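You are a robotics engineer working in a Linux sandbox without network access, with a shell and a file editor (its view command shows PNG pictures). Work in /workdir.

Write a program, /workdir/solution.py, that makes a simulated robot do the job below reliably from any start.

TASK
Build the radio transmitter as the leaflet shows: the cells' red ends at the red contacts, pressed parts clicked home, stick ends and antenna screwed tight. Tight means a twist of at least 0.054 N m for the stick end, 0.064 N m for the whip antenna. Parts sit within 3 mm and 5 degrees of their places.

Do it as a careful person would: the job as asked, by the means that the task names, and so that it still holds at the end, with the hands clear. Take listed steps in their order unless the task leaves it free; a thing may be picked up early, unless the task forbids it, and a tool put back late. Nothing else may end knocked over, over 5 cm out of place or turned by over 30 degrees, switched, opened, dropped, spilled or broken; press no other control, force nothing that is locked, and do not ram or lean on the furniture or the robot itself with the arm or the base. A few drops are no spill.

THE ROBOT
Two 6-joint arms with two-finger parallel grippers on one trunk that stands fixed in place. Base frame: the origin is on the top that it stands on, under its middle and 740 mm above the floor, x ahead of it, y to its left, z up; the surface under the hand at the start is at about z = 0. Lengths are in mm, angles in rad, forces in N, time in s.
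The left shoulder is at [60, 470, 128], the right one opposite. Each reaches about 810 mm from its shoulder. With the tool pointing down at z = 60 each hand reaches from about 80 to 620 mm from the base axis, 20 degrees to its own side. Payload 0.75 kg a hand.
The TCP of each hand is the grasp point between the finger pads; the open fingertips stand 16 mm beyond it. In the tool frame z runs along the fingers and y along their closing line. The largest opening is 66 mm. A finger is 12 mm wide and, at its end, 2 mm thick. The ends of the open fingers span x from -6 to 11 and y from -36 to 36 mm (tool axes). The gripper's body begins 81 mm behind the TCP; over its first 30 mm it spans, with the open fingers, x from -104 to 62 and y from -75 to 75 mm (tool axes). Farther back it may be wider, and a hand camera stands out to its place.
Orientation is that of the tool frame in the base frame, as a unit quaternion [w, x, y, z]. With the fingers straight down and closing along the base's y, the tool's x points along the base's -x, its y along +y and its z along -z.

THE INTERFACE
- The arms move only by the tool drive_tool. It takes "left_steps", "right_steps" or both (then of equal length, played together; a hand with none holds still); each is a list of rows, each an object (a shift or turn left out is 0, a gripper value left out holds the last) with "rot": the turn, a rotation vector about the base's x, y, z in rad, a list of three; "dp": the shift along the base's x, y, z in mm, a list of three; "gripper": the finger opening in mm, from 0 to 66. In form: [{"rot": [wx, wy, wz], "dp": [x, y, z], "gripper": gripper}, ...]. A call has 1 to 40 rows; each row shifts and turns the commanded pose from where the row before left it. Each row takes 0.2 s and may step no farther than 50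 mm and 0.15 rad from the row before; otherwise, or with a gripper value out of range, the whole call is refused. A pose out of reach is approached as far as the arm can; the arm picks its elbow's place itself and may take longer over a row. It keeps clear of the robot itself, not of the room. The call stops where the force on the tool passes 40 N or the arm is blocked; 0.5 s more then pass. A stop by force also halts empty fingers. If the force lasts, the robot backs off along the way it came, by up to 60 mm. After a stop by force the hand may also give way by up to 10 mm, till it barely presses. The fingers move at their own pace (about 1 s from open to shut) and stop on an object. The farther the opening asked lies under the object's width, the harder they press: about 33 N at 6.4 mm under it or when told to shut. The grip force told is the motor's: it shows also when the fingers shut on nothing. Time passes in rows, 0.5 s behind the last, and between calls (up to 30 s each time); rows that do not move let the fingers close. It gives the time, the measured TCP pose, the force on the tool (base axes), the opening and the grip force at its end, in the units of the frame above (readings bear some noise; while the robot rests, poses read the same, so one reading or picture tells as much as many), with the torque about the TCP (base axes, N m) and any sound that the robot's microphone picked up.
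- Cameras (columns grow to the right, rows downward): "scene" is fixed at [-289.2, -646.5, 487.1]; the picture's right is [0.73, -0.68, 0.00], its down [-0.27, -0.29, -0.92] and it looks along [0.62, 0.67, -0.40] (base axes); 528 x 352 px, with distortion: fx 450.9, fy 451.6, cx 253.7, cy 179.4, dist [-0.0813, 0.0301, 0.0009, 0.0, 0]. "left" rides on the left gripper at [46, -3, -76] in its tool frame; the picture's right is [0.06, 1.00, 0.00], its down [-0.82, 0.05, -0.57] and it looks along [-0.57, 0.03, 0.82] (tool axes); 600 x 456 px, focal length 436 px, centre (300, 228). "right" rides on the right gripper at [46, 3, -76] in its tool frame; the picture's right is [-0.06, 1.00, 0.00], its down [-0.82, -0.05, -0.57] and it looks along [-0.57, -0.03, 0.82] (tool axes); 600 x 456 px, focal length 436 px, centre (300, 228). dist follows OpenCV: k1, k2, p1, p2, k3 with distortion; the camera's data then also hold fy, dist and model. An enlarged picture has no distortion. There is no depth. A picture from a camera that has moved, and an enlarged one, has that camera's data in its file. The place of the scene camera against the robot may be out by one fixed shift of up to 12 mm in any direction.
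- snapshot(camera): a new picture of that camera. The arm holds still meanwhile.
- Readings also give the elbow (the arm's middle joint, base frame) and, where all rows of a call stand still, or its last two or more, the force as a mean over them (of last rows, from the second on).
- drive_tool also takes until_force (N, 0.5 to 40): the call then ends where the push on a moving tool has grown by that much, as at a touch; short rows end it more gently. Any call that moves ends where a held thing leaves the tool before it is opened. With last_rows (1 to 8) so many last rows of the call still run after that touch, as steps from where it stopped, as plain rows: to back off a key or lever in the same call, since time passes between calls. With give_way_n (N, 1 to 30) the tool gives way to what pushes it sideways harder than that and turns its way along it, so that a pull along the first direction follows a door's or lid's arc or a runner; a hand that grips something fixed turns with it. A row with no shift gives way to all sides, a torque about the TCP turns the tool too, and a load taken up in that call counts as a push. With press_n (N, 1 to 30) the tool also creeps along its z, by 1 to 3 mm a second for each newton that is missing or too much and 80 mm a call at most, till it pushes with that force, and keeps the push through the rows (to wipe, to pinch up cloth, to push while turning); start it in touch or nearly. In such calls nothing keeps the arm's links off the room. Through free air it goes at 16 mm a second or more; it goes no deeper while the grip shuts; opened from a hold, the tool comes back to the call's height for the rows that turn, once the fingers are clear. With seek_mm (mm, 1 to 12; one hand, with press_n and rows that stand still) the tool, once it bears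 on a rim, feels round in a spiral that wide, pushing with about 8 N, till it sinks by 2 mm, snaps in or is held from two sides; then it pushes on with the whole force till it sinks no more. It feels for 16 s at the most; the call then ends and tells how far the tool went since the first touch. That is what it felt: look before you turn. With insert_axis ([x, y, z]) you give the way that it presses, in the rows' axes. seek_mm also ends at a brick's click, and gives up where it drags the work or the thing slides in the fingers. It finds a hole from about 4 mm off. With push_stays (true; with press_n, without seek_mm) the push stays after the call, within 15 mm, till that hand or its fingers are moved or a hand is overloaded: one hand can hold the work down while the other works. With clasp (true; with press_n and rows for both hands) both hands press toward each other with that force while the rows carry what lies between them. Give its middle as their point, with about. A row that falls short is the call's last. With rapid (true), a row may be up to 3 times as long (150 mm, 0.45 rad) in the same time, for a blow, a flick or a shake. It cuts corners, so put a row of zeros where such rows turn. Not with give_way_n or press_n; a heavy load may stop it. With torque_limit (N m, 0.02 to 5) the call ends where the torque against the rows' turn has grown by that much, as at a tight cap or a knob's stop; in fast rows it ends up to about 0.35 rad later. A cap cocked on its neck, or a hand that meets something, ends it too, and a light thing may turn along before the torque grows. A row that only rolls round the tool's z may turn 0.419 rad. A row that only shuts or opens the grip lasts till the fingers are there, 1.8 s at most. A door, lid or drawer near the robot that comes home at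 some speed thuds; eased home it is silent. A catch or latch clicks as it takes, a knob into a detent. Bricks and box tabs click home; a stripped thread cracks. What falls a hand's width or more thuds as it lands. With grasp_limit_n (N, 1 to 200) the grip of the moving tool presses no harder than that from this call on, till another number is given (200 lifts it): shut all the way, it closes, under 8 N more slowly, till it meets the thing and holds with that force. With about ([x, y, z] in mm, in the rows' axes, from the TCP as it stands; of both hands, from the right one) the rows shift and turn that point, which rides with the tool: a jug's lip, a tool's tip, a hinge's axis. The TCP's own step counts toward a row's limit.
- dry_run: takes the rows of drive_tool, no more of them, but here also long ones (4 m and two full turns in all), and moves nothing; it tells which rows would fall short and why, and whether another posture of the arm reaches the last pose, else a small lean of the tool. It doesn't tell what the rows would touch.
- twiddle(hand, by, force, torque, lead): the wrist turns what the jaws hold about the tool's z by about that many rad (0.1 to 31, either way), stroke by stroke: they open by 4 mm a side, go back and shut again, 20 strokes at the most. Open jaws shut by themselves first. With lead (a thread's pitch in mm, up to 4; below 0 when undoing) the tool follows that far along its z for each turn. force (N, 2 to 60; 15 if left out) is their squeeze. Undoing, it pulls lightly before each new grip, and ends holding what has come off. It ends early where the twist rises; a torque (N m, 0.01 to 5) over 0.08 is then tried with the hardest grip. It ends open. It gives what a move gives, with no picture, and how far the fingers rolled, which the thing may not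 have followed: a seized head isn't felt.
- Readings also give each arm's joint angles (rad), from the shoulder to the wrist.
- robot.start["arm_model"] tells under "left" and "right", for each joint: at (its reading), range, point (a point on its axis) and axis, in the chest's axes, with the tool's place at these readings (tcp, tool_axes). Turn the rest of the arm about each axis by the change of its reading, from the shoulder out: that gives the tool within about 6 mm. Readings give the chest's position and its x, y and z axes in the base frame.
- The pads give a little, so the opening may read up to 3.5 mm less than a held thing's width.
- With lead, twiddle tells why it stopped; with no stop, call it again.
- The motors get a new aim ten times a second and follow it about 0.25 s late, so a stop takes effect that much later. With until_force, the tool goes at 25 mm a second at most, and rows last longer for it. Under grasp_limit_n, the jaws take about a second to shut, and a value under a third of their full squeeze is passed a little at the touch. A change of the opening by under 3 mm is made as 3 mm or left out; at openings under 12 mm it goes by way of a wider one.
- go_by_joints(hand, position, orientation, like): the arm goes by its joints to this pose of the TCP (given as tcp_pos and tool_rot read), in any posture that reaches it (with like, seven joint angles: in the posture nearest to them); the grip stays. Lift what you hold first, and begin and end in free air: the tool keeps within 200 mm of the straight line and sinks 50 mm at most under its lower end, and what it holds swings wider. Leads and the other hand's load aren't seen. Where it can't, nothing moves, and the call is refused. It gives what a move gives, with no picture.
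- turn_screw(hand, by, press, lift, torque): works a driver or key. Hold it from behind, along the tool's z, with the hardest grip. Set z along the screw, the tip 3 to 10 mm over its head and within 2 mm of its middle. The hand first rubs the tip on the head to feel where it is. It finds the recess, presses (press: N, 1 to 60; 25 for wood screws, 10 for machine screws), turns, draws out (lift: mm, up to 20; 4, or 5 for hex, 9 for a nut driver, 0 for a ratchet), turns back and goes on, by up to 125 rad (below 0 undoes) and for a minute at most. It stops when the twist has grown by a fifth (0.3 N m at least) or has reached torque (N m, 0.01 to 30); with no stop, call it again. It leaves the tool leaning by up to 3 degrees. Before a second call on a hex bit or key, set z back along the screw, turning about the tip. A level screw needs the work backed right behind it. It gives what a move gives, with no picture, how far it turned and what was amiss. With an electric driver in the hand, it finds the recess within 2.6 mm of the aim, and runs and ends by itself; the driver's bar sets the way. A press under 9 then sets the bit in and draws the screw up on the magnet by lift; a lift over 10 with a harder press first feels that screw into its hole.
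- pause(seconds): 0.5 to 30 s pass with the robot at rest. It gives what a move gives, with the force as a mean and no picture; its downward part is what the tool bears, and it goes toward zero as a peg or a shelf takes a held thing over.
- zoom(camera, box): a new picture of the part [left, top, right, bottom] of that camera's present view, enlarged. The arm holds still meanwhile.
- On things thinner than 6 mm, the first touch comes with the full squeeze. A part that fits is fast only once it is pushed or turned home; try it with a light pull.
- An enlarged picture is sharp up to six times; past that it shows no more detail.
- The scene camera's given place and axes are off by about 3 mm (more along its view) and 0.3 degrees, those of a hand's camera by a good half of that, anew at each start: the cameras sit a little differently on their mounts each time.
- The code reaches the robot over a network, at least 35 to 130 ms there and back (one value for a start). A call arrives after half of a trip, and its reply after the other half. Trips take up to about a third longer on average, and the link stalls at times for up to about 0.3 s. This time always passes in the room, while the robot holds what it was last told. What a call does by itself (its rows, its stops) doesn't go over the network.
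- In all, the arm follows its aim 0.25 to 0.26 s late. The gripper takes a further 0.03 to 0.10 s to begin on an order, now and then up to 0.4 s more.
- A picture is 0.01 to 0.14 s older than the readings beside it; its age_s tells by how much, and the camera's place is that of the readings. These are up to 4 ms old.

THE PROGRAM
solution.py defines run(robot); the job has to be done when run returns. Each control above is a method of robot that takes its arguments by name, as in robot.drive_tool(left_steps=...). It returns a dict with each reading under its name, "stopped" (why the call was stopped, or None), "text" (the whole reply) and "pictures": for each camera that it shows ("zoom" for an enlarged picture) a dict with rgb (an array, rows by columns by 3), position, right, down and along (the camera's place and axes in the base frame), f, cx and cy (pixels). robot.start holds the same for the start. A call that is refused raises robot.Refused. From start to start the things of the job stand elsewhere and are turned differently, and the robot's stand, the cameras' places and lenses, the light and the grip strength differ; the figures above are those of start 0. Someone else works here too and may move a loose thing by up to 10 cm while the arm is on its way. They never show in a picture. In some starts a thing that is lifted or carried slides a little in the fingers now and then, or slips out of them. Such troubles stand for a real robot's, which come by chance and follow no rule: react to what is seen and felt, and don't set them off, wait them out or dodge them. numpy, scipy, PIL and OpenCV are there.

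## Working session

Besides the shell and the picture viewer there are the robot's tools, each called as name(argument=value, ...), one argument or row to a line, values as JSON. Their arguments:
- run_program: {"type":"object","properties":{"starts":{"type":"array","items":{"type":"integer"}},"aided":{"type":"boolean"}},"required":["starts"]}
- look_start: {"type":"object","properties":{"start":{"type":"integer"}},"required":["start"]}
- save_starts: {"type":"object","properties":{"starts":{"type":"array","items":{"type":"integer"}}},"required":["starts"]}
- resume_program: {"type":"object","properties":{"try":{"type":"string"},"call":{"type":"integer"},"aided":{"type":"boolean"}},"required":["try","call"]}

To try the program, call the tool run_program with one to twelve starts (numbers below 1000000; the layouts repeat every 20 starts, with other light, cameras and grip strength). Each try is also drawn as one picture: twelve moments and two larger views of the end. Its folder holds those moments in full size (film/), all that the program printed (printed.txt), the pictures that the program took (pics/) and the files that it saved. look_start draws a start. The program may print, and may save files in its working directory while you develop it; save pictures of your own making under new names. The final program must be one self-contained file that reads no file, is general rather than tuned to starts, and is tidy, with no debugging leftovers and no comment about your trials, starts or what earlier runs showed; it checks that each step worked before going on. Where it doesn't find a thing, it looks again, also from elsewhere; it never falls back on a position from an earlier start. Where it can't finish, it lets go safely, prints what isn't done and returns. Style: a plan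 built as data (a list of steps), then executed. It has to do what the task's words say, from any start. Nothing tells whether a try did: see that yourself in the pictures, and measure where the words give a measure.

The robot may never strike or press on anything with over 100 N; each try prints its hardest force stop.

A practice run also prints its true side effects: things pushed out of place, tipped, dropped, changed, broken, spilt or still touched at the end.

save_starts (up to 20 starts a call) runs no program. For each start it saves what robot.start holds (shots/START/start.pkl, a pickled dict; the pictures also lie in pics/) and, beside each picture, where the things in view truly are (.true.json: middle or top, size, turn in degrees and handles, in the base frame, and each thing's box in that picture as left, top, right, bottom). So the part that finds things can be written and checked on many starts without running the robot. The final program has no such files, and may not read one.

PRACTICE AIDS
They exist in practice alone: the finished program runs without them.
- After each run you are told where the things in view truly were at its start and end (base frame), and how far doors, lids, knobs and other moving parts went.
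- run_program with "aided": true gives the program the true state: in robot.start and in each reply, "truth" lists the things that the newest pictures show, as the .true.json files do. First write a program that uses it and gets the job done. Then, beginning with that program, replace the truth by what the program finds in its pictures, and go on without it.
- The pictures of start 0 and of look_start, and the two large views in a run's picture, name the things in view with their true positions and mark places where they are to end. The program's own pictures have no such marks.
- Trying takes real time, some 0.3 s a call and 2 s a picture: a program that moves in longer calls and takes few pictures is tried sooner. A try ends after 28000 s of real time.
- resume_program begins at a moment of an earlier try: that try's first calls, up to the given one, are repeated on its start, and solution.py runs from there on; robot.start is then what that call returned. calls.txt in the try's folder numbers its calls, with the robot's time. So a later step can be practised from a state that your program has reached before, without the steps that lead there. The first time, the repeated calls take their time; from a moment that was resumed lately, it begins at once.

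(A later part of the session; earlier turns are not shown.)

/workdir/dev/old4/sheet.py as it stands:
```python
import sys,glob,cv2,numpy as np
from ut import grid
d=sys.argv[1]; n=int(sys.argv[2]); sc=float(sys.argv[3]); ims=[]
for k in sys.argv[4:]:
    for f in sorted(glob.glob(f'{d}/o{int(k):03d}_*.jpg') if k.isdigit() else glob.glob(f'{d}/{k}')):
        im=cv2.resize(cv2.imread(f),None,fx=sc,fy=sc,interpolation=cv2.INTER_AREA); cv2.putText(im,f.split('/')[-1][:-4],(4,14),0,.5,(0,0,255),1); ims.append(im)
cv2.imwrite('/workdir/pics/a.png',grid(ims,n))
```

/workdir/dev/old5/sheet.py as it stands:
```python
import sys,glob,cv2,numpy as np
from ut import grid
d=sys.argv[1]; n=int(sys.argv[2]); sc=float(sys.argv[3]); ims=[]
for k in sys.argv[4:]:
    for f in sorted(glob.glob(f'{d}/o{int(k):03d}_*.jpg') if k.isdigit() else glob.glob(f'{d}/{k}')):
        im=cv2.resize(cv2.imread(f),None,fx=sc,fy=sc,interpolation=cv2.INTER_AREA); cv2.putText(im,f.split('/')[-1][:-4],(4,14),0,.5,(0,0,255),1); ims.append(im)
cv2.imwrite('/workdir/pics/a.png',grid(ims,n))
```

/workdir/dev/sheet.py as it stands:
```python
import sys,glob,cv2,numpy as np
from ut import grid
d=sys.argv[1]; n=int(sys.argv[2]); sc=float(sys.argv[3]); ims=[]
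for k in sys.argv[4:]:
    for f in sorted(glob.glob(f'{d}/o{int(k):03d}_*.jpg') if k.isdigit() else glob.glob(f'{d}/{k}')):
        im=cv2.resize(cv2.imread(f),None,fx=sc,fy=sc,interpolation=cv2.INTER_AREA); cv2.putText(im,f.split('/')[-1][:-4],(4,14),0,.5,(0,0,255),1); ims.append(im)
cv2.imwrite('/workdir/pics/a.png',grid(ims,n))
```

run_program(
  starts=[155,156,157,158,159,160,161,162,163,164],
)

```text
start 155: the program ran to its end; ended at 1165 s after 1001 calls; force stops 1, the hardest at 40 N; side effects: none; picture: runs/067_start155/film.png
truly, at the start (base frame, mm): transmitter case middle [277.0, -3.0, 22.0], turned -86.0 degrees; red gimbal middle [390.0, -179.0, 28.0], turned -90.0 degrees; blue gimbal middle [390.0, -259.0, 28.0], turned -90.0 degrees; face plate middle [335.0, 242.0, 19.0], turned -99.0 degrees; screen middle [230.0, 305.0, 12.0], turned -99.0 degrees; radio module middle [165.0, 274.0, 9.0], turned 174.0 degrees; stick end middle [342.0, -163.0, 12.0], turned 69.0 degrees; trim knob middle [312.0, -178.0, 13.0], turned -124.0 degrees; round cell middle [167.0, -181.0, 9.0], turned -178.0 degrees; stick end middle [294.0, -232.0, 12.0], turned -48.0 degrees; trim knob middle [427.0, -292.0, 13.0], turned -153.0 degrees; round cell middle [176.0, -322.0, 9.0], turned 90.0 degrees; whip antenna middle [390.0, -325.0, 40.0], turned -90.0 degrees; transmitter leaflet middle [558.0, 18.0, 133.0], turned -89.0 degrees; face plate tray middle [299.0, 248.0, 7.0], turned -99.0 degrees; gimbal tray middle [320.0, -245.0, 8.0], turned -90.0 degrees
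truly, at the end (base frame, mm): transmitter case middle [255.0, -14.0, 22.0], turned 91.0 degrees; red gimbal middle [236.0, -65.0, 28.0], turned 0.0 degrees; blue gimbal middle [233.0, 35.0, 28.0], turned 90.0 degrees; face plate middle [255.0, -14.0, 36.0], turned 92.0 degrees; screen middle [291.0, -13.0, 39.0], turned -89.0 degrees; stick end middle [233.0, 35.0, 52.0], turned -154.0 degrees; trim knob middle [199.0, 58.0, 43.0], turned -23.0 degrees; stick end middle [236.0, -65.0, 52.0], turned 23.0 degrees; trim knob middle [202.0, -90.0, 43.0], turned -174.0 degrees; whip antenna middle [201.0, -16.0, 71.0], turned 89.0 degrees; face plate tray middle [299.0, 248.0, 7.0], turned -99.0 degrees; gimbal tray middle [317.0, -245.0, 8.0], turned -91.0 degrees
red gimbal: the red gimbal has moved
second stick end: the fingers don't get hold of the stick end
the transmitter is built

start 156: the program ran to its end; ended at 955 s after 829 calls; force stops 0; side effects: none; picture: runs/067_start156/film.png
truly, at the start (base frame, mm): transmitter case middle [359.0, 42.0, 22.0], turned 97.0 degrees; red gimbal middle [321.0, -276.0, 28.0], turned 18.0 degrees; blue gimbal middle [422.0, -212.0, 28.0], turned -90.0 degrees; face plate middle [385.0, 308.0, 19.0], turned -93.0 degrees; radio module middle [265.0, 286.0, 14.0], turned -62.0 degrees; stick end middle [322.0, -154.0, 11.0], turned -29.0 degrees; trim knob middle [216.0, -237.0, 8.0], turned 174.0 degrees; round cell middle [217.0, -169.0, 9.0], turned 86.0 degrees; stick end middle [352.0, -168.0, 16.0], turned -90.0 degrees; trim knob middle [216.0, -102.0, 8.0], turned 98.0 degrees; round cell middle [283.0, -191.0, 17.0], turned -84.0 degrees; whip antenna middle [422.0, -278.0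, 40.0], turned -90.0 degrees; gimbal tray middle [352.0, -198.0, 8.0], turned -90.0 degrees; transmitter leaflet middle [602.0, 19.0, 133.0], turned -93.0 degrees; face plate tray middle [349.0, 310.0, 7.0], turned -93.0 degrees
truly, at the end (base frame, mm): transmitter case middle [231.0, -4.0, 22.0], turned 179.0 degrees; red gimbal middle [281.0, -25.0, 28.0], turned 89.0 degrees; blue gimbal middle [181.0, -24.0, 28.0], turned 89.0 degrees; face plate middle [231.0, -4.0, 36.0], turned 179.0 degrees; screen middle [232.0, 32.0, 39.0], turned -1.0 degrees; stick end middle [281.0, -25.0, 52.0], turned -47.0 degrees; trim knob middle [156.0, -57.0, 43.0], turned -45.0 degrees; stick end middle [181.0, -24.0, 52.0], turned -22.0 degrees; trim knob middle [304.0, -60.0, 43.0], turned 72.0 degrees; whip antenna middle [230.0, -58.0, 71.0], turned 175.0 degrees; face plate tray middle [349.0, 310.0, 7.0], turned -93.0 degrees; gimbal tray middle [343.0, -205.0, 8.0], turned -90.0 degrees
first stick end: the fingers don't get hold of the stick end
the transmitter is built

start 157: the program ran to its end; ended at 1046 s after 884 calls; force stops 0; side effects: none; picture: runs/067_start157/film.png
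truly, at the start (base frame, mm): transmitter case middle [267.0, 16.0, 22.0], turned -170.0 degrees; red gimbal middle [370.0, -179.0, 28.0], turned -90.0 degrees; blue gimbal middle [304.0, -265.0, 28.0], turned 28.0 degrees; face plate middle [332.0, 284.0, 19.0], turned -81.0 degrees; screen middle [213.0, 310.0, 12.0], turned -81.0 degrees; radio module middle [229.0, 187.0, 14.0], turned 46.0 degrees; stick end middle [306.0, -124.0, 6.0], turned -90.0 degrees; trim knob middle [264.0, -347.0, 13.0], turned 12.0 degrees; round cell middle [243.0, -184.0, 14.0], turned -146.0 degrees; stick end middle [300.0, -215.0, 16.0], turned -90.0 degrees; trim knob middle [408.0, -290.0, 13.0], turned 136.0 degrees; round cell middle [203.0, -322.0, 17.0], turned 62.0 degrees; whip antenna middle [370.0, -325.0, 40.0], turned -90.0 degrees; gimbal tray middle [300.0, -245.0, 8.0], turned -90.0 degrees; transmitter leaflet middle [563.0, 71.0, 133.0], turned -89.0 degrees; face plate tray middle [297.0, 278.0, 7.0], turned -81.0 degrees
truly, at the end (base frame, mm): transmitter case middle [251.0, -23.0, 22.0], turned 179.0 degrees; red gimbal middle [301.0, -43.0, 28.0], turned -1.0 degrees; blue gimbal middle [201.0, -42.0, 28.0], turned 89.0 degrees; face plate middle [251.0, -23.0, 36.0], turned 179.0 degrees; screen middle [252.0, 13.0, 39.0], turned -1.0 degrees; stick end middle [301.0, -43.0, 52.0], turned 164.0 degrees; trim knob middle [325.0, -77.0, 43.0], turned 110.0 degrees; stick end middle [201.0, -42.0, 52.0], turned -135.0 degrees; trim knob middle [177.0, -76.0, 43.0], turned 42.0 degrees; whip antenna middle [251.0, -77.0, 71.0], turned -23.0 degrees; face plate tray middle [297.0, 278.0, 7.0], turned -81.0 degrees; gimbal tray middle [293.0, -251.0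, 8.0], turned -90.0 degrees
second trim knob: the trim knob has moved
the transmitter is built

start 158: the program ran to its end; ended at 1006 s after 824 calls; force stops 0; side effects: none; picture: runs/067_start158/film.png
truly, at the start (base frame, mm): transmitter case middle [219.0, 1.0, 22.0], turned -31.0 degrees; red gimbal middle [301.0, -273.0, 28.0], turned 113.0 degrees; blue gimbal middle [384.0, -251.0, 28.0], turned -88.0 degrees; face plate middle [345.0, 298.0, 20.0], turned 173.0 degrees; screen middle [201.0, 286.0, 12.0], turned -89.0 degrees; radio module middle [189.0, 156.0, 14.0], turned 20.0 degrees; stick end middle [311.0, -162.0, 16.0], turned -88.0 degrees; trim knob middle [333.0, -327.0, 13.0], turned 75.0 degrees; round cell middle [167.0, -189.0, 9.0], turned 95.0 degrees; stick end middle [275.0, -212.0, 12.0], turned 24.0 degrees; trim knob middle [171.0, -362.0, 8.0], turned -111.0 degrees; round cell middle [209.0, -246.0, 19.0], turned 20.0 degrees; whip antenna middle [386.0, -317.0, 40.0], turned -88.0 degrees; gimbal tray middle [313.0, -240.0, 8.0], turned -88.0 degrees; transmitter leaflet middle [554.0, -27.0, 133.0], turned -91.0 degrees; face plate tray middle [280.0, 242.0, 7.0], turned -89.0 degrees
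truly, at the end (base frame, mm): transmitter case middle [255.0, -21.0, 22.0], turned -180.0 degrees; red gimbal middle [305.0, -41.0, 28.0], turned -180.0 degrees; blue gimbal middle [205.0, -41.0, 28.0], turned 89.0 degrees; face plate middle [255.0, -21.0, 36.0], turned 180.0 degrees; screen middle [255.0, 15.0, 39.0], turned 0.0 degrees; stick end middle [205.0, -41.0, 52.0], turned -67.0 degrees; trim knob middle [329.0, -75.0, 43.0], turned 93.0 degrees; stick end middle [305.0, -41.0, 52.0], turned -136.0 degrees; trim knob middle [181.0, -75.0, 43.0], turned 179.0 degrees; whip antenna middle [255.0, -75.0, 71.0], turned 18.0 degrees; face plate tray middle [280.0, 242.0, 7.0], turned -89.0 degrees; gimbal tray middle [309.0, -243.0, 8.0], turned -88.0 degrees
the transmitter is built

start 159: the program ran to its end; ended at 767 s after 671 calls; force stops 0; side effects: none; picture: runs/067_start159/film.png
truly, at the start (base frame, mm): transmitter case middle [375.0, -8.0, 22.0], turned 164.0 degrees; red gimbal middle [415.0, -196.0, 28.0], turned -85.0 degrees; blue gimbal middle [422.0, -275.0, 28.0], turned -85.0 degrees; face plate middle [373.0, 226.0, 19.0], turned -99.0 degrees; screen middle [267.0, 288.0, 12.0], turned -99.0 degrees; radio module middle [254.0, 194.0, 14.0], turned -99.0 degrees; stick end middle [362.0, -194.0, 11.0], turned -101.0 degrees; trim knob middle [336.0, -302.0, 13.0], turned -35.0 degrees; round cell middle [240.0, -194.0, 18.0], turned 130.0 degrees; stick end middle [341.0, -225.0, 11.0], turned -55.0 degrees; trim knob middle [467.0, -352.0, 13.0], turned 163.0 degrees; round cell middle [272.0, -424.0, 9.0], turned -175.0 degrees; whip antenna middle [427.0, -341.0, 40.0], turned -85.0 degrees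; face plate tray middle [337.0, 231.0, 7.0], turned -99.0 degrees; transmitter leaflet middle [606.0, -78.0, 133.0], turned -89.0 degrees; gimbal tray middle [351.0, -267.0, 8.0], turned -85.0 degrees
truly, at the end (base frame, mm): transmitter case middle [253.0, -21.0, 22.0], turned -178.0 degrees; red gimbal middle [303.0, -39.0, 28.0], turned -178.0 degrees; blue gimbal middle [204.0, -43.0, 28.0], turned 92.0 degrees; face plate middle [253.0, -21.0, 36.0], turned -178.0 degrees; screen middle [252.0, 15.0, 39.0], turned 2.0 degrees; stick end middle [362.0, -194.0, 11.0], turned -101.0 degrees; trim knob middle [181.0, -77.0, 43.0], turned 33.0 degrees; stick end middle [341.0, -225.0, 11.0], turned -55.0 degrees; trim knob middle [329.0, -72.0, 43.0], turned 161.0 degrees; whip antenna middle [427.0, -341.0, 40.0], turned -85.0 degrees; gimbal tray middle [351.0, -267.0, 8.0], turned -85.0 degrees; face plate tray middle [337.0, 231.0, 7.0], turned -99.0 degrees
blue gimbal: the blue gimbal slipped out of the fingers
first trim knob: the fingers don't get hold of the trim knob
first stick end: the stick end has moved
first stick end: the stick end has moved
first stick end: the stick end has moved
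first stick end: the stick end has moved
first stick end: the stick end has moved
first stick end: the stick end has moved
not done: first stick end, second stick end, whip antenna

start 160: the program ran to its end; ended at 1386 s after 1140 calls; force stops 1, the hardest at 40 N; side effects: none; picture: runs/067_start160/film.png
truly, at the start (base frame, mm): transmitter case middle [273.0, 32.0, 22.0], turned 84.0 degrees; red gimbal middle [395.0, -198.0, 28.0], turned -90.0 degrees; blue gimbal middle [318.0, -327.0, 28.0], turned 140.0 degrees; face plate middle [303.0, 302.0, 19.0], turned -74.0 degrees; screen middle [181.0, 314.0, 12.0], turned -74.0 degrees; radio module middle [225.0, 193.0, 14.0], turned 120.0 degrees; stick end middle [325.0, -185.0, 16.0], turned -90.0 degrees; trim knob middle [238.0, -260.0, 13.0], turned 175.0 degrees; round cell middle [169.0, -178.0, 9.0], turned 76.0 degrees; stick end middle [341.0, -229.0, 12.0], turned -171.0 degrees; trim knob middle [433.0, -356.0, 13.0], turned -27.0 degrees; round cell middle [166.0, -311.0, 9.0], turned -83.0 degrees; whip antenna middle [395.0, -344.0, 40.0], turned -90.0 degrees; gimbal tray middle [325.0, -263.0, 8.0], turned -90.0 degrees; transmitter leaflet middle [562.0, -17.0, 133.0], turned -90.0 degrees; face plate tray middle [268.0, 292.0, 7.0], turned -74.0 degrees
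truly, at the end (base frame, mm): transmitter case middle [251.0, -33.0, 22.0], turned 90.0 degrees; red gimbal middle [231.0, -84.0, 28.0], turned -180.0 degrees; blue gimbal middle [232.0, 17.0, 28.0], turned -180.0 degrees; face plate middle [251.0, -33.0, 36.0], turned 90.0 degrees; screen middle [287.0, -33.0, 39.0], turned 90.0 degrees; stick end middle [232.0, 17.0, 52.0], turned -2.0 degrees; trim knob middle [197.0, 40.0, 43.0], turned -119.0 degrees; stick end middle [231.0, -84.0, 52.0], turned 112.0 degrees; trim knob middle [198.0, -108.0, 43.0], turned 131.0 degrees; whip antenna middle [197.0, -34.0, 71.0], turned 53.0 degrees; face plate tray middle [268.0, 292.0, 7.0], turned -74.0 degrees; gimbal tray middle [319.0, -268.0, 8.0], turned -90.0 degrees
second cell: the cell doesn't click home
red gimbal: the red gimbal doesn't enter its seat
red gimbal: the red gimbal doesn't enter its seat
blue gimbal: the blue gimbal slipped out of the fingers
first trim knob: the trim knob has moved
the transmitter is built

start 161: the program ran to its end; ended at 998 s after 859 calls; force stops 0; side effects: none; picture: runs/067_start161/film.png
truly, at the start (base frame, mm): transmitter case middle [235.0, -2.0, 22.0], turned -127.0 degrees; red gimbal middle [364.0, -188.0, 28.0], turned -91.0 degrees; blue gimbal middle [362.0, -268.0, 28.0], turned -91.0 degrees; face plate middle [300.0, 261.0, 19.0], turned -85.0 degrees; screen middle [183.0, 295.0, 12.0], turned -85.0 degrees; stick end middle [294.0, -174.0, 16.0], turned -91.0 degrees; trim knob middle [275.0, -312.0, 13.0], turned -26.0 degrees; round cell middle [191.0, -277.0, 15.0], turned -80.0 degrees; stick end middle [262.0, -207.0, 12.0], turned 73.0 degrees; trim knob middle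 [431.0, -348.0, 8.0], turned 24.0 degrees; round cell middle [208.0, -353.0, 18.0], turned 31.0 degrees; whip antenna middle [361.0, -334.0, 40.0], turned -91.0 degrees; gimbal tray middle [293.0, -252.0, 8.0], turned -91.0 degrees; face plate tray middle [265.0, 257.0, 7.0], turned -85.0 degrees; transmitter leaflet middle [537.0, -95.0, 133.0], turned -88.0 degrees
truly, at the end (base frame, mm): transmitter case middle [260.0, -21.0, 22.0], turned 179.0 degrees; red gimbal middle [309.0, -42.0, 28.0], turned -2.0 degrees; blue gimbal middle [209.0, -40.0, 28.0], turned -2.0 degrees; face plate middle [260.0, -21.0, 36.0], turned 178.0 degrees; screen middle [261.0, 15.0, 39.0], turned -2.0 degrees; stick end middle [209.0, -40.0, 52.0], turned -139.0 degrees; trim knob middle [185.0, -74.0, 43.0], turned 45.0 degrees; stick end middle [309.0, -42.0, 52.0], turned 111.0 degrees; trim knob middle [333.0, -76.0, 43.0], turned -47.0 degrees; whip antenna middle [259.0, -75.0, 71.0], turned -102.0 degrees; face plate tray middle [265.0, 257.0, 7.0], turned -85.0 degrees; gimbal tray middle [288.0, -258.0, 8.0], turned -91.0 degrees
the transmitter is built

start 162: the program ran to its end; ended at 1051 s after 909 calls; force stops 0; side effects: none; picture: runs/067_start162/film.png
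truly, at the start (base frame, mm): transmitter case middle [202.0, -57.0, 22.0], turned -34.0 degrees; red gimbal middle [341.0, -202.0, 28.0], turned -78.0 degrees; blue gimbal middle [357.0, -280.0, 28.0], turned -78.0 degrees; face plate middle [304.0, 304.0, 18.0], turned 36.0 degrees; screen middle [183.0, 196.0, 12.0], turned 123.0 degrees; radio module middle [223.0, 120.0, 14.0], turned 164.0 degrees; stick end middle [328.0, -166.0, 11.0], turned -85.0 degrees; trim knob middle [430.0, -425.0, 8.0], turned 95.0 degrees; round cell middle [183.0, -214.0, 15.0], turned -132.0 degrees; stick end middle [244.0, -192.0, 11.0], turned -6.0 degrees; trim knob middle [256.0, -338.0, 13.0], turned 59.0 degrees; round cell middle [202.0, -356.0, 14.0], turned -68.0 degrees; whip antenna middle [371.0, -344.0, 40.0], turned -78.0 degrees; gimbal tray middle [286.0, -281.0, 8.0], turned -78.0 degrees; face plate tray middle [274.0, 212.0, 7.0], turned -76.0 degrees; transmitter leaflet middle [557.0, -12.0, 133.0], turned -91.0 degrees
truly, at the end (base frame, mm): transmitter case middle [259.0, -26.0, 22.0], turned 179.0 degrees; red gimbal middle [309.0, -46.0, 28.0], turned -1.0 degrees; blue gimbal middle [209.0, -45.0, 28.0], turned -1.0 degrees; face plate middle [259.0, -26.0, 36.0], turned 179.0 degrees; screen middle [260.0, 10.0, 39.0], turned 179.0 degrees; stick end middle [209.0, -45.0, 52.0], turned 177.0 degrees; trim knob middle [332.0, -81.0, 43.0], turned 157.0 degrees; stick end middle [309.0, -46.0, 52.0], turned 85.0 degrees; trim knob middle [184.0, -78.0, 43.0], turned 86.0 degrees; whip antenna middle [258.0, -80.0, 71.0], turned -79.0 degrees; gimbal tray middle [280.0, -283.0, 8.0], turned -79.0 degrees; face plate tray middle [274.0, 212.0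, 7.0], turned -76.0 degrees
blue gimbal: the blue gimbal has moved
the transmitter is built

start 163: the program ran to its end; ended at 986 s after 834 calls; force stops 0; side effects: none; picture: runs/067_start163/film.png
truly, at the start (base frame, mm): transmitter case middle [340.0, 18.0, 22.0], turned -111.0 degrees; red gimbal middle [372.0, -186.0, 28.0], turned -90.0 degrees; blue gimbal middle [289.0, -328.0, 28.0], turned -78.0 degrees; face plate middle [322.0, 282.0, 19.0], turned -104.0 degrees; screen middle [223.0, 354.0, 12.0], turned -104.0 degrees; radio module middle [195.0, 293.0, 14.0], turned -38.0 degrees; stick end middle [268.0, -179.0, 12.0], turned 109.0 degrees; trim knob middle [299.0, -120.0, 8.0], turned -11.0 degrees; round cell middle [203.0, -178.0, 15.0], turned 76.0 degrees; stick end middle [302.0, -222.0, 16.0], turned -90.0 degrees; trim knob middle [165.0, -366.0, 8.0], turned -44.0 degrees; round cell middle [161.0, -272.0, 9.0], turned -90.0 degrees; whip antenna middle [372.0, -332.0, 40.0], turned -90.0 degrees; transmitter leaflet middle [561.0, 34.0, 133.0], turned -94.0 degrees; gimbal tray middle [302.0, -252.0, 8.0], turned -90.0 degrees; face plate tray middle [287.0, 291.0, 7.0], turned -104.0 degrees
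truly, at the end (base frame, mm): transmitter case middle [251.0, -17.0, 22.0], turned 179.0 degrees; red gimbal middle [300.0, -37.0, 28.0], turned -1.0 degrees; blue gimbal middle [200.0, -36.0, 28.0], turned -1.0 degrees; face plate middle [251.0, -17.0, 36.0], turned 179.0 degrees; screen middle [251.0, 19.0, 39.0], turned -1.0 degrees; stick end middle [300.0, -37.0, 52.0], turned -29.0 degrees; trim knob middle [324.0, -72.0, 43.0], turned 55.0 degrees; stick end middle [200.0, -36.0, 52.0], turned -137.0 degrees; trim knob middle [176.0, -69.0, 43.0], turned -92.0 degrees; whip antenna middle [250.0, -71.0, 71.0], turned -22.0 degrees; face plate tray middle [287.0, 291.0, 7.0], turned -104.0 degrees; gimbal tray middle [295.0, -256.0, 8.0], turned -91.0 degrees
the transmitter is built

start 164: the program ran to its end; ended at 1243 s after 1063 calls; force stops 0; side effects: none; picture: runs/067_start164/film.png
truly, at the start (base frame, mm): transmitter case middle [346.0, 99.0, 22.0], turned -88.0 degrees; red gimbal middle [377.0, -127.0, 28.0], turned 87.0 degrees; blue gimbal middle [402.0, -213.0, 28.0], turned -93.0 degrees; face plate middle [398.0, 345.0, 19.0], turned -86.0 degrees; screen middle [274.0, 374.0, 12.0], turned -119.0 degrees; radio module middle [289.0, 288.0, 14.0], turned -86.0 degrees; stick end middle [298.0, -106.0, 11.0], turned -2.0 degrees; trim knob middle [285.0, -161.0, 13.0], turned -40.0 degrees; round cell middle [144.0, -122.0, 9.0], turned -113.0 degrees; stick end middle [359.0, -200.0, 11.0], turned 85.0 degrees; trim knob middle [423.0, -153.0, 13.0], turned 73.0 degrees; whip antenna middle [399.0, -279.0, 40.0], turned -93.0 degrees; gimbal tray middle [333.0, -196.0, 8.0], turned -93.0 degrees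; face plate tray middle [362.0, 343.0, 7.0], turned -86.0 degrees; transmitter leaflet middle [620.0, 109.0, 133.0], turned -90.0 degrees
truly, at the end (base frame, mm): transmitter case middle [269.0, 8.0, 22.0], turned 179.0 degrees; red gimbal middle [319.0, -13.0, 28.0], turned 178.0 degrees; blue gimbal middle [218.0, -11.0, 28.0], turned 89.0 degrees; face plate middle [269.0, 8.0, 36.0], turned 179.0 degrees; screen middle [270.0, 44.0, 39.0], turned -2.0 degrees; stick end middle [218.0, -11.0, 52.0], turned -44.0 degrees; trim knob middle [194.0, -44.0, 43.0], turned -40.0 degrees; stick end middle [319.0, -13.0, 52.0], turned -114.0 degrees; trim knob middle [342.0, -47.0, 43.0], turned 69.0 degrees; whip antenna middle [268.0, -46.0, 71.0], turned 21.0 degrees; face plate tray middle [362.0, 343.0, 7.0], turned -86.0 degrees; gimbal tray middle [329.0, -198.0, 8.0], turned -94.0 degrees
the transmitter is built
```

```bash
cd /workdir/dev; cp old3/final_067.py ../solution.py; awk '/===== first stick/,/===== end/' ../runs/067_start159/log.txt | grep -v "down" | cut -c1-230 | head -90
```

```text
===== first stick end real 703 cpu 44 sim 640.4 MB 326
STATE 12 call 566
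candidates 0.0 [(np.float64(0.73), 0.0, array([ 427., -339.])), (np.float64(0.54), 0.0, array([ 353., -211.])), (np.float64(1.17), 6, array([ 362., -194.])), (np.float64(1.11), 6, array([ 341., -224.]))]
inspect stick end 6 [ 362.06 -193.87    3.  ] [ 0.91  0.03  0.54  0.5   0.9   0.85 -0.03  0.42  0.49  0.84] 0.91 100 [ 363.31 -193.17    3.  ] [  0.     0.   168.92]
      pic 93
   painted [1.]
      pic 94
   holed 0.44
TROUBLE first stick end the stick end has moved 
case? right 0.64 0.93 204 [254.3  -20.36   0.04] -178.57
candidates 0.0 [(np.float64(0.83), 0.0, array([ 428., -339.])), (np.float64(1.21), 6, array([ 363., -194.])), (np.float64(1.1), 6, array([ 341., -224.]))]
inspect stick end 6 [ 362.87 -193.51    3.  ] [ 0.9   0.    0.53  0.53  0.9   0.84 -0.06  0.49  0.49  0.84] 0.9 100 [ 363.3  -193.39    3.  ] [  0.     0.   168.95]
      pic 95
   painted [1.]
      pic 96
   holed 0.48
TROUBLE first stick end the stick end has moved 
case? right 0.65 0.93 207 [254.11 -20.46   0.03] -178.53
candidates 0.0 [(np.float64(0.73), 0.0, array([ 428., -340.])), (np.float64(1.14), 6, array([ 363., -193.])), (np.float64(1.09), 6, array([ 341., -221.]))]
inspect stick end 6 [ 362.56 -193.06    3.  ] [ 0.92  0.01  0.5   0.44  0.89  0.86 -0.05  0.53  0.38  0.83] 0.92 100 [ 363.24 -193.84    3.  ] [  0.     0.   168.94]
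      pic 97
   painted [1.]
      pic 98
   holed 0.46
TROUBLE first stick end the stick end has moved 
case? right 0.64 0.94 207 [254.29 -20.43   0.1 ] -178.55
candidates 0.0 [(np.float64(0.76), 0.0, array([ 428., -339.])), (np.float64(1.17), 6, array([ 362., -194.])), (np.float64(1.1), 6, array([ 341., -223.]))]
inspect stick end 6 [ 362.13 -193.88    3.  ] [ 0.94  0.04  0.57  0.49  0.94  0.88 -0.02  0.43  0.51  0.88] 0.94 100 [ 363.31 -193.57    3.  ] [  0.    0.  168.9]
      pic 99
   painted [1.]
      pic 100
   holed 0.44
TROUBLE first stick end the stick end has moved 
case? right 0.63 0.95 210 [254.08 -20.16   0.09] -178.59
candidates 0.0 [(np.float64(0.72), 0.0, array([ 427., -339.])), (np.float64(0.59), 0.0, array([ 353., -211.])), (np.float64(1.18), 6, array([ 362., -194.])), (np.float64(1.09), 6, array([ 342., -220.]))]
inspect stick end 6 [ 362.21 -193.69    3.  ] [0.94 0.22 0.51 0.32 0.94 0.88 0.16 0.49 0.5  0.88] 0.94 100 [ 363.25 -193.51    3.  ] [  0.     0.   168.93]
      pic 101
   painted [1.]
      pic 102
   holed 0.46
TROUBLE first stick end the stick end has moved 
case? right 0.62 0.95 210 [254.11 -20.15   0.19] -178.53
candidates 0.0 [(np.float64(0.79), 0.0, array([ 427., -339.])), (np.float64(1.13), 6, array([ 362., -194.])), (np.float64(1.12), 6, array([ 341., -225.]))]
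inspect stick end 6 [ 362.27 -193.56    3.  ] [ 0.91  0.01  0.5   0.51  0.92  0.85 -0.05  0.5   0.38  0.86] 0.92 100 [ 363.19 -193.54    3.  ] [  0.     0.   168.99]
      pic 103
   painted [1.]
      pic 104
   holed 0.46
TROUBLE first stick end the stick end has moved 
===== end real 837 cpu 65 sim 767.0
```

```bash
cd /workdir/dev; for s in 155 160; do echo "#### $s"; grep -n -B9 -A5 "SAID.*stopped.*40 N\|SAID.*passed\|SAID.*force on the tool passed" ../runs/067_start$s/log.txt | cut -c1-200 | head -40; done; grep -h "SAID.*stopped" ../runs/067*/log.txt | sed 's/row [0-9]*//' | cut -c1-110 | sort | uniq -c
```

```text
#### 155
179-   press 14.69 9.39 [291.77  44.58] [-2.9 -6.2 17.6] 5.7
180-   press 16.21 9.33 [291.83  44.71] [-1.1 -4.8 20.5] 5.7
181-   press 17.76 9.35 [291.79  44.63] [ -5.5 -11.3  20.3] 5.7
182-   press 19.27 9.26 [291.78  44.69] [-2.8 -6.3 23.8] 5.7
183-   press 20.78 9.23 [291.91  44.78] [ -6.5 -12.3  22.7] 5.7
184-   press 22.28 9.15 [291.9   44.84] [ 0.8  3.6 31. ] 5.7
185-   press 23.83 9.18 [291.88  44.72] [ -7.4 -14.5  25.8] 5.7
186-   press 25.41 9.21 [291.92  44.88] [ 2.9  3.1 33.7] 5.7
187-   press 26.88 9.08 [292.04  44.95] [-3.7 -6.8 33.1] 5.7
188:   SAID right stopped in row 2 (right hand): the force on the tool passed its limit at 40 N (the readings are from after the stop); the commanded pose is now the me
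189-pushed (20, 0, 17.6) [ 0.94 -0.34  5.05 -0.04 -9.82 -0.69] [291.75  44.8   52.91] []
190-sight [0.78] 602 [-0.02  0.18 -0.17 -0.09  0.03  0.04]
191-      pic 22
192-set 0.8 168 [ 0.45 -0.24  0.67 -0.26 -4.07 -1.24]
193-      pic 23
#### 160
155-   press 12.17 7.34 [299.08  24.76] [ 1.7  2.3 19.9] 5.8
156-   press 13.84 7.35 [299.05  24.78] [-1.  -2.6 19.9] 5.5
157-   press 15.53 7.34 [299.06  24.92] [-3.8 -8.5 19.1] 5.5
158-   press 17.19 7.3 [299.09  24.79] [ 1.6  3.6 26. ] 5.8
159-   press 18.88 7.31 [299.08  24.86] [-2.2 -4.8 23.8] 5.5
160-   press 20.57 7.31 [299.08  24.86] [-2.  -3.3 26.6] 5.8
161-   press 22.28 7.33 [299.14  24.84] [-2.9 -6.1 28.2] 5.8
162-   press 23.92 7.24 [299.14  24.83] [-0.8 -1.2 31.9] 5.8
163-   press 25.65 7.34 [299.23  24.83] [-3.5 -6.9 32.1] 5.8
164:   SAID right stopped in row 2 (right hand): the force on the tool passed its limit at 40 N (the readings are from after the stop); the commanded pose is now the me
165-pushed (0, 0, 17.6) [ 0.4  -0.23  5.42 -0.04 -1.31 -0.56] [299.23  24.91  50.44] []
166-sight [0.77] 354 [-0.2   0.45  0.08 -0.    0.02  0.02]
167-      pic 19
168-set 0.54 110 [ 0.13 -0.3   0.21  0.11 -0.12  0.07]
169-      pic 20
      6    SAID left stopped in  (left hand): the force on the tool changed by as much as was asked; the commanded pos
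     36    SAID right stopped in  (right hand): the force on the tool changed by as much as was asked; the commanded p
      2    SAID right stopped in  (right hand): the force on the tool passed its limit at 40 N (the readings are from 
      3    SAID right stopped in  (right hand): the held thing left the tool; the commanded pose is now the measured o
     43    SAID right stopped in  (right hand): the torque grew by the amount asked; the commanded pose is now the mea
```

```bash
cd /workdir/dev; python3 sheet.py ../runs/067_start159 3 1.0 93 94 96; sed -n 1,209p find.py
```

```text
from arm import *

# ---------------------------------------------------------------- finding things


class View:
    """A hand camera's picture, with the place it was taken from and what stands in its way."""

    def __init__(self, arm, points=None):
        self.picture = arm.picture(points)
        self.arm, self.read, self.blinds = arm, arm.read, arm.blinds()
        self.data = arm.last  # dev
        VIEWS.append(0)  # dev

    @property
    def eye(self):
        return forward(self.arm.side, self.read + self.arm.bias) @ self.arm.mount

    def ground(self, height, pitch):
        """A grid on the table under what the picture shows at that height."""
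        eye = self.eye
        drop = eye[2, 3] - height
        return ground_grid(eye[:3, 3] + eye[:3, 2] * drop / -eye[2, 2], 300 * drop / self.picture.f, pitch, 3)

    def colours(self, points, layer=None):
        """The colours at points in the room, and whether those are in sight."""
        seen = apply(inv(self.eye), points)
        pixels = self.picture.project(seen)
        clear = np.all((pixels > 1) & (pixels < self.picture.size - 1), axis=-1) & (seen[..., 2] > 20)
        rays = self.picture.rays(pixels[clear])
        free = np.ones(len(rays), bool)
        for solids, at in self.blinds:
            free &= first_hits(solids, at, rays)[0] < 0
        clear[clear] = free
        return self.picture.colours(pixels, layer), clear

    def fit(self, solids, guess, doubt, hold, spacing=7.0, blinds=()):
        """Fits a shape that the weights `hold` (room axes) tie to the guess."""
        back = inv(self.eye)
        found = fit_shape(solids, back @ guess, [self.picture], doubt, (back @ guess, in_axes(hold, back)),
                          self.blinds + [(others, back @ at) for others, at in blinds], spacing)
        found.place, found.hold = self.eye @ found.at, loosen(in_axes(found.weights, self.eye), 0.4, 0.2)
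        return found

    def painted(self, solids, place):
        """Whether the picture has a shape's colours where the shape would be."""
        at = inv(self.eye) @ place
        corners = self.picture.project(apply(at, np.vstack([s.points for s in solids])))
        pixels = np.dstack(np.meshgrid(*np.linspace(corners.min(0), corners.max(0), 40).T)).reshape(-1, 2)
        hits = first_hits(solids, at, self.picture.rays(pixels))[0]
        paints = np.array([s.paint.split()[0] for s in solids])[hits[hits >= 0]]
        colours = self.picture.colours(pixels[None, hits >= 0])[0]
        hues = {hue: tone(hue, colours) for hue in HUES}
        shares = [np.mean(hues[paint][paints == paint] > 0.3) if paint in HUES
                  else np.mean(np.max(list(hues.values()), axis=0)[paints == paint] < 0.6)
                  for paint in set(paints) if np.mean(paints == paint) > 0.1]
        note("   painted", np.array(shares))  # dev
        return min(shares) > 0.3


def ground_grid(centre, half, pitch, z):
    x, y = np.meshgrid(*(c + pitch * np.arange(-int(half / pitch), int(half / pitch) + 1) for c in centre[:2]))
    return np.dstack([x, y, np.full_like(x, z)])


def stencil(solids, rest):
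    """A resting shape seen from above, a pixel to the mm: each paint's mask and height, and the shape's surround."""
    corners = apply(rest, np.vstack([s.points for s in solids]))
    grid = ground_grid((0, 0), np.linalg.norm(corners[:, :2], axis=1).max() + 8, 1.0, 0.0)
    rays = grid.reshape(-1, 3) - 5000 * Z
    hits, depths = first_hits(solids, pose(-5000 * Z) @ rest, rays / np.linalg.norm(rays, axis=1, keepdims=True))
    paints = np.array([s.paint.split()[0] for s in solids] + ["none"])[hits].reshape(grid.shape[:2])
    window = cv2.dilate(np.uint8(paints != "none"), cv2.getStructuringElement(cv2.MORPH_ELLIPSE, (13, 13))) > 0
    masks = {p: paints == p for p in np.unique(paints) if p not in ("none", "blind", "grey")}
    masks = {p: m for p, m in masks.items() if m.sum() > 0.025 * window.sum()}
    return masks, {p: 5000 - float(np.median(depths[m.ravel()])) for p, m in masks.items()}, window


def spots(views, solids, rest, period, count=4):
    """Where a shape lying as `rest` may be in the views: (score, pose), the best first.

    period: the turn after which the shape looks the same, 0 if it is round.
    """
    masks, heights, window = stencil(solids, rest)
    pitch = 3.0 if len(window) > 150 else 1.5
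    middle, size = (len(window) - 1) / 2, int(len(window) / pitch) // 2 * 2 + 1
    yaws = np.arange(0, period - 0.01, math.radians(10 if len(window) > 55 else 22.5)) if period else [0.0]
    shares = {p: m.sum() ** 0.5 / sum(other.sum() ** 0.5 for other in masks.values()) for p, m in masks.items()}
    stamps = {}
    for paint, mask in masks.items():
        rim, surround = blur(mask, 1.0) - blur(mask, 2 * pitch), window & ~mask
        stamps[paint] = blur(mask / mask.sum() - surround / surround.sum(), 1.0), rim / np.abs(rim).sum()
    kernels = []
    for yaw in yaws:
        turn = pitch * rot(-Z * yaw)[:2, :2]
        warp, flags = np.c_[turn, middle - turn @ [size // 2, size // 2]], cv2.WARP_INVERSE_MAP | cv2.INTER_LINEAR
        kernels.append({p: [cv2.warpAffine(s, warp, (size, size), flags=flags) * pitch ** 2 for s in pair]
                        for p, pair in stamps.items()})
    found = []
    for view in views:
        eye = view.eye
        grid = view.ground(min(heights.values()), pitch)
        clear = view.colours(grid + min(heights.values()) * Z)[1]
        if clear.sum() < 100:
            continue
        scores = np.zeros((len(yaws),) + clear.shape)
        for paint, height in heights.items():
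            layer = np.float32(tone(paint, view.picture.rgb))
            tones = view.picture.colours(view.picture.project(apply(inv(eye), grid + height * Z)), layer)
            tones = np.float32(np.where(clear, tones, np.median(tones[clear])))
            rims = np.tanh((tones - blur(tones, 2.0)) / 0.04) * clear
            for score, kernel in zip(scores, kernels):
                area, rim = cv2.filter2D(tones, -1, kernel[paint][0]), cv2.filter2D(rims, -1, kernel[paint][1])
                score += shares[paint] * (np.tanh(area / 0.3) + rim) / 2
        found += peaks(scores * clear, grid, yaws, rest)
    return best_apart(found, count)


def peaks(scores, grid, yaws, rest):
    best = scores.max(0)
    return [(float(best[row, column]), flat(*grid[row, column], yaws[scores[:, row, column].argmax()]) @ rest)
            for row, column in np.argwhere((best >= cv2.dilate(best, np.ones((11, 11)))) & (best > 0.08))]


def best_apart(found, count):
    kept = []
    for spot in sorted(found, key=lambda s: -s[0]):
        if len(kept) < count and all(norm(spot[1][:2, 3] - other[1][:2, 3]) > 12 for other in kept):
            kept.append(spot)
    return kept


def edge_run(light, pitch):
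    """The run of the edges in a grid of brightness: complex, at twice their normal's angle, near 1 where plain."""
    slope = np.gradient(light, axis=1) + 1j * np.gradient(light, axis=0)
    return slope ** 2 / (np.abs(slope) ** 2 + (0.022 * pitch + 3 * np.median(np.abs(slope))) ** 2)


def holed(view, face, radius):
    """Whether a round hole in a plain face shows near the pose `face`, whose z stands out of that face."""
    light = np.log(view.colours(apply(face, ground_grid((0, 0), 15, 0.2, 0.0)), view.picture.raw)[0].mean(-1) + 12)
    run, points = edge_run(blur(light, 1.0), 0.2), ground_grid((0, 0), 6, 0.2, 0.0)[..., :2] @ (1, 1j)
    rim, plain = np.exp(-8 * (np.abs(points) - radius) ** 2), np.float32(np.abs(np.abs(points) - radius - 1.6) < 0.6)
    stamp = rim / rim.sum() * np.exp(2j * np.angle(points))
    score = cv2.filter2D(run.real, -1, stamp.real) + cv2.filter2D(run.imag, -1, stamp.imag) \
        - cv2.filter2D(np.abs(run), -1, plain / plain.sum())
    note("   holed", float(score[30:-30, 30:-30].max()))  # dev
    return float(score[30:-30, 30:-30].max()) > 0.23


def fluted(view, place):
    """How plainly the side of an upright stick end shows its stripes."""
    front = heading((inv(place) @ view.eye)[:3, 3])
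    angles, heights = np.meshgrid(front + np.linspace(-0.9, 0.9, 110), np.linspace(3, 16, 40))
    side = np.dstack([6 * np.cos(angles), 6 * np.sin(angles), heights])
    light = view.colours(apply(place, side), view.picture.raw)[0].mean(-1)
    ripple = light - cv2.GaussianBlur(light, (15, 1), 2.5)
    upper, lower = ripple[:20].mean(0), ripple[20:].mean(0)
    alike, power = (np.convolve(v, np.ones(16), "valid") for v in (upper * lower, upper ** 2 + lower ** 2))
    return float((alike / (power / 2 + 0.5)).mean())


def knurled_spots(views, lying, level, count):
    """Where a stick end may be. Steel has no colour, so it goes by the run of the edges: stripes, or a ring."""
    points = ground_grid((0, 0), 18, 1.0, 0.0)[..., :2] @ (1, 1j)
    yaws, stamps = np.arange(24 if lying else 1) * math.pi / 24, []
    for yaw in yaws:
        along, across = np.abs((points / np.exp(1j * yaw)).real), np.abs((points / np.exp(1j * yaw)).imag)
        if lying:
            zones = (-0.6, (along < 9) & (across < 5.5)), (0.4, np.exp(-(along - 10) ** 2) * (across < 5)), \
                (0.3, (along > 12) & (across < 6))
        else:
            zones = (1.1, np.exp(-2 * (np.abs(points) - 5.6) ** 2)),
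        turn = np.exp(2j * (yaw if lying else np.angle(points)))
        stamps.append(turn * sum(weight * zone / zone.sum() for weight, zone in zones))
    found, height = [], level + (6 if lying else 20)
    for view in views:
        light = blur(np.log(view.picture.raw.mean(-1) + 12), 0.3 + 0.25 * view.picture.f / view.eye[2, 3])
        fine = view.ground(height, 0.5)
        light = view.picture.colours(view.picture.project(apply(inv(view.eye), fine + height * Z)), light)
        run, clear = edge_run(light, 0.5), view.colours(fine[::2, ::2] + height * Z)[1]
        run = [blur(part, 0.8)[::2, ::2] * clear for part in (run.real, run.imag)]
        scores = np.array([cv2.filter2D(run[0], -1, s.real) + cv2.filter2D(run[1], -1, s.imag) for s in stamps])
        found += peaks(scores * clear, fine[::2, ::2], yaws, pose(level * Z))
    return best_apart(found, count)


def stripes(view, place):
    """Puts the place of a lying stick end right by its stripes, keeping its height. Gives it, and how striped it is."""
    grid = ground_grid((0, 0), 16, 0.1, 6.0)
    for stage in range(4):
        pixels = view.picture.project(apply(inv(view.eye) @ place, grid))
        light = view.picture.colours(pixels, view.picture.raw).mean(-1)
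        if stage % 2 == 0:
            slope = np.gradient(blur(light[100:-100, 100:-100], 1.5))
            place = place @ flat(0, 0, 0, np.angle(((slope[0] - 1j * slope[1]) ** 2).sum()) / 2)
            continue
        ripple = light - cv2.GaussianBlur(light, (1, 9), 1)
        profile = ripple[:, 100:-100].mean(1)
        row = np.convolve(np.minimum(np.abs(profile), 2.5), np.ones(127), "valid").argmax()
        ripple, profile = ripple[row:row + 127], profile[row:row + 127]
        likeness = np.clip(profile @ ripple / (profile @ profile + 1e-6), 0, 0.6) / 0.6
        column = np.convolve(likeness, np.ones(191), "valid").argmax()
        place = place @ flat(*grid[row + 63, column + 95, :2])
        grid[..., 2] += np.sqrt(np.maximum(36 - grid[..., 1] ** 2, 0))
    inside = np.abs(np.arange(len(likeness)) - column - 95) <= 95
    covered = np.convolve(np.abs(profile) > 0.4, np.ones(7), "same") > 0
    in_sight = view.colours(apply(place, grid[120:201:20, 60:261:20]))[1]
    return place, float((likeness[inside].mean() - likeness[~inside].mean()) * covered.mean() * in_sight.mean()) ** 2
```

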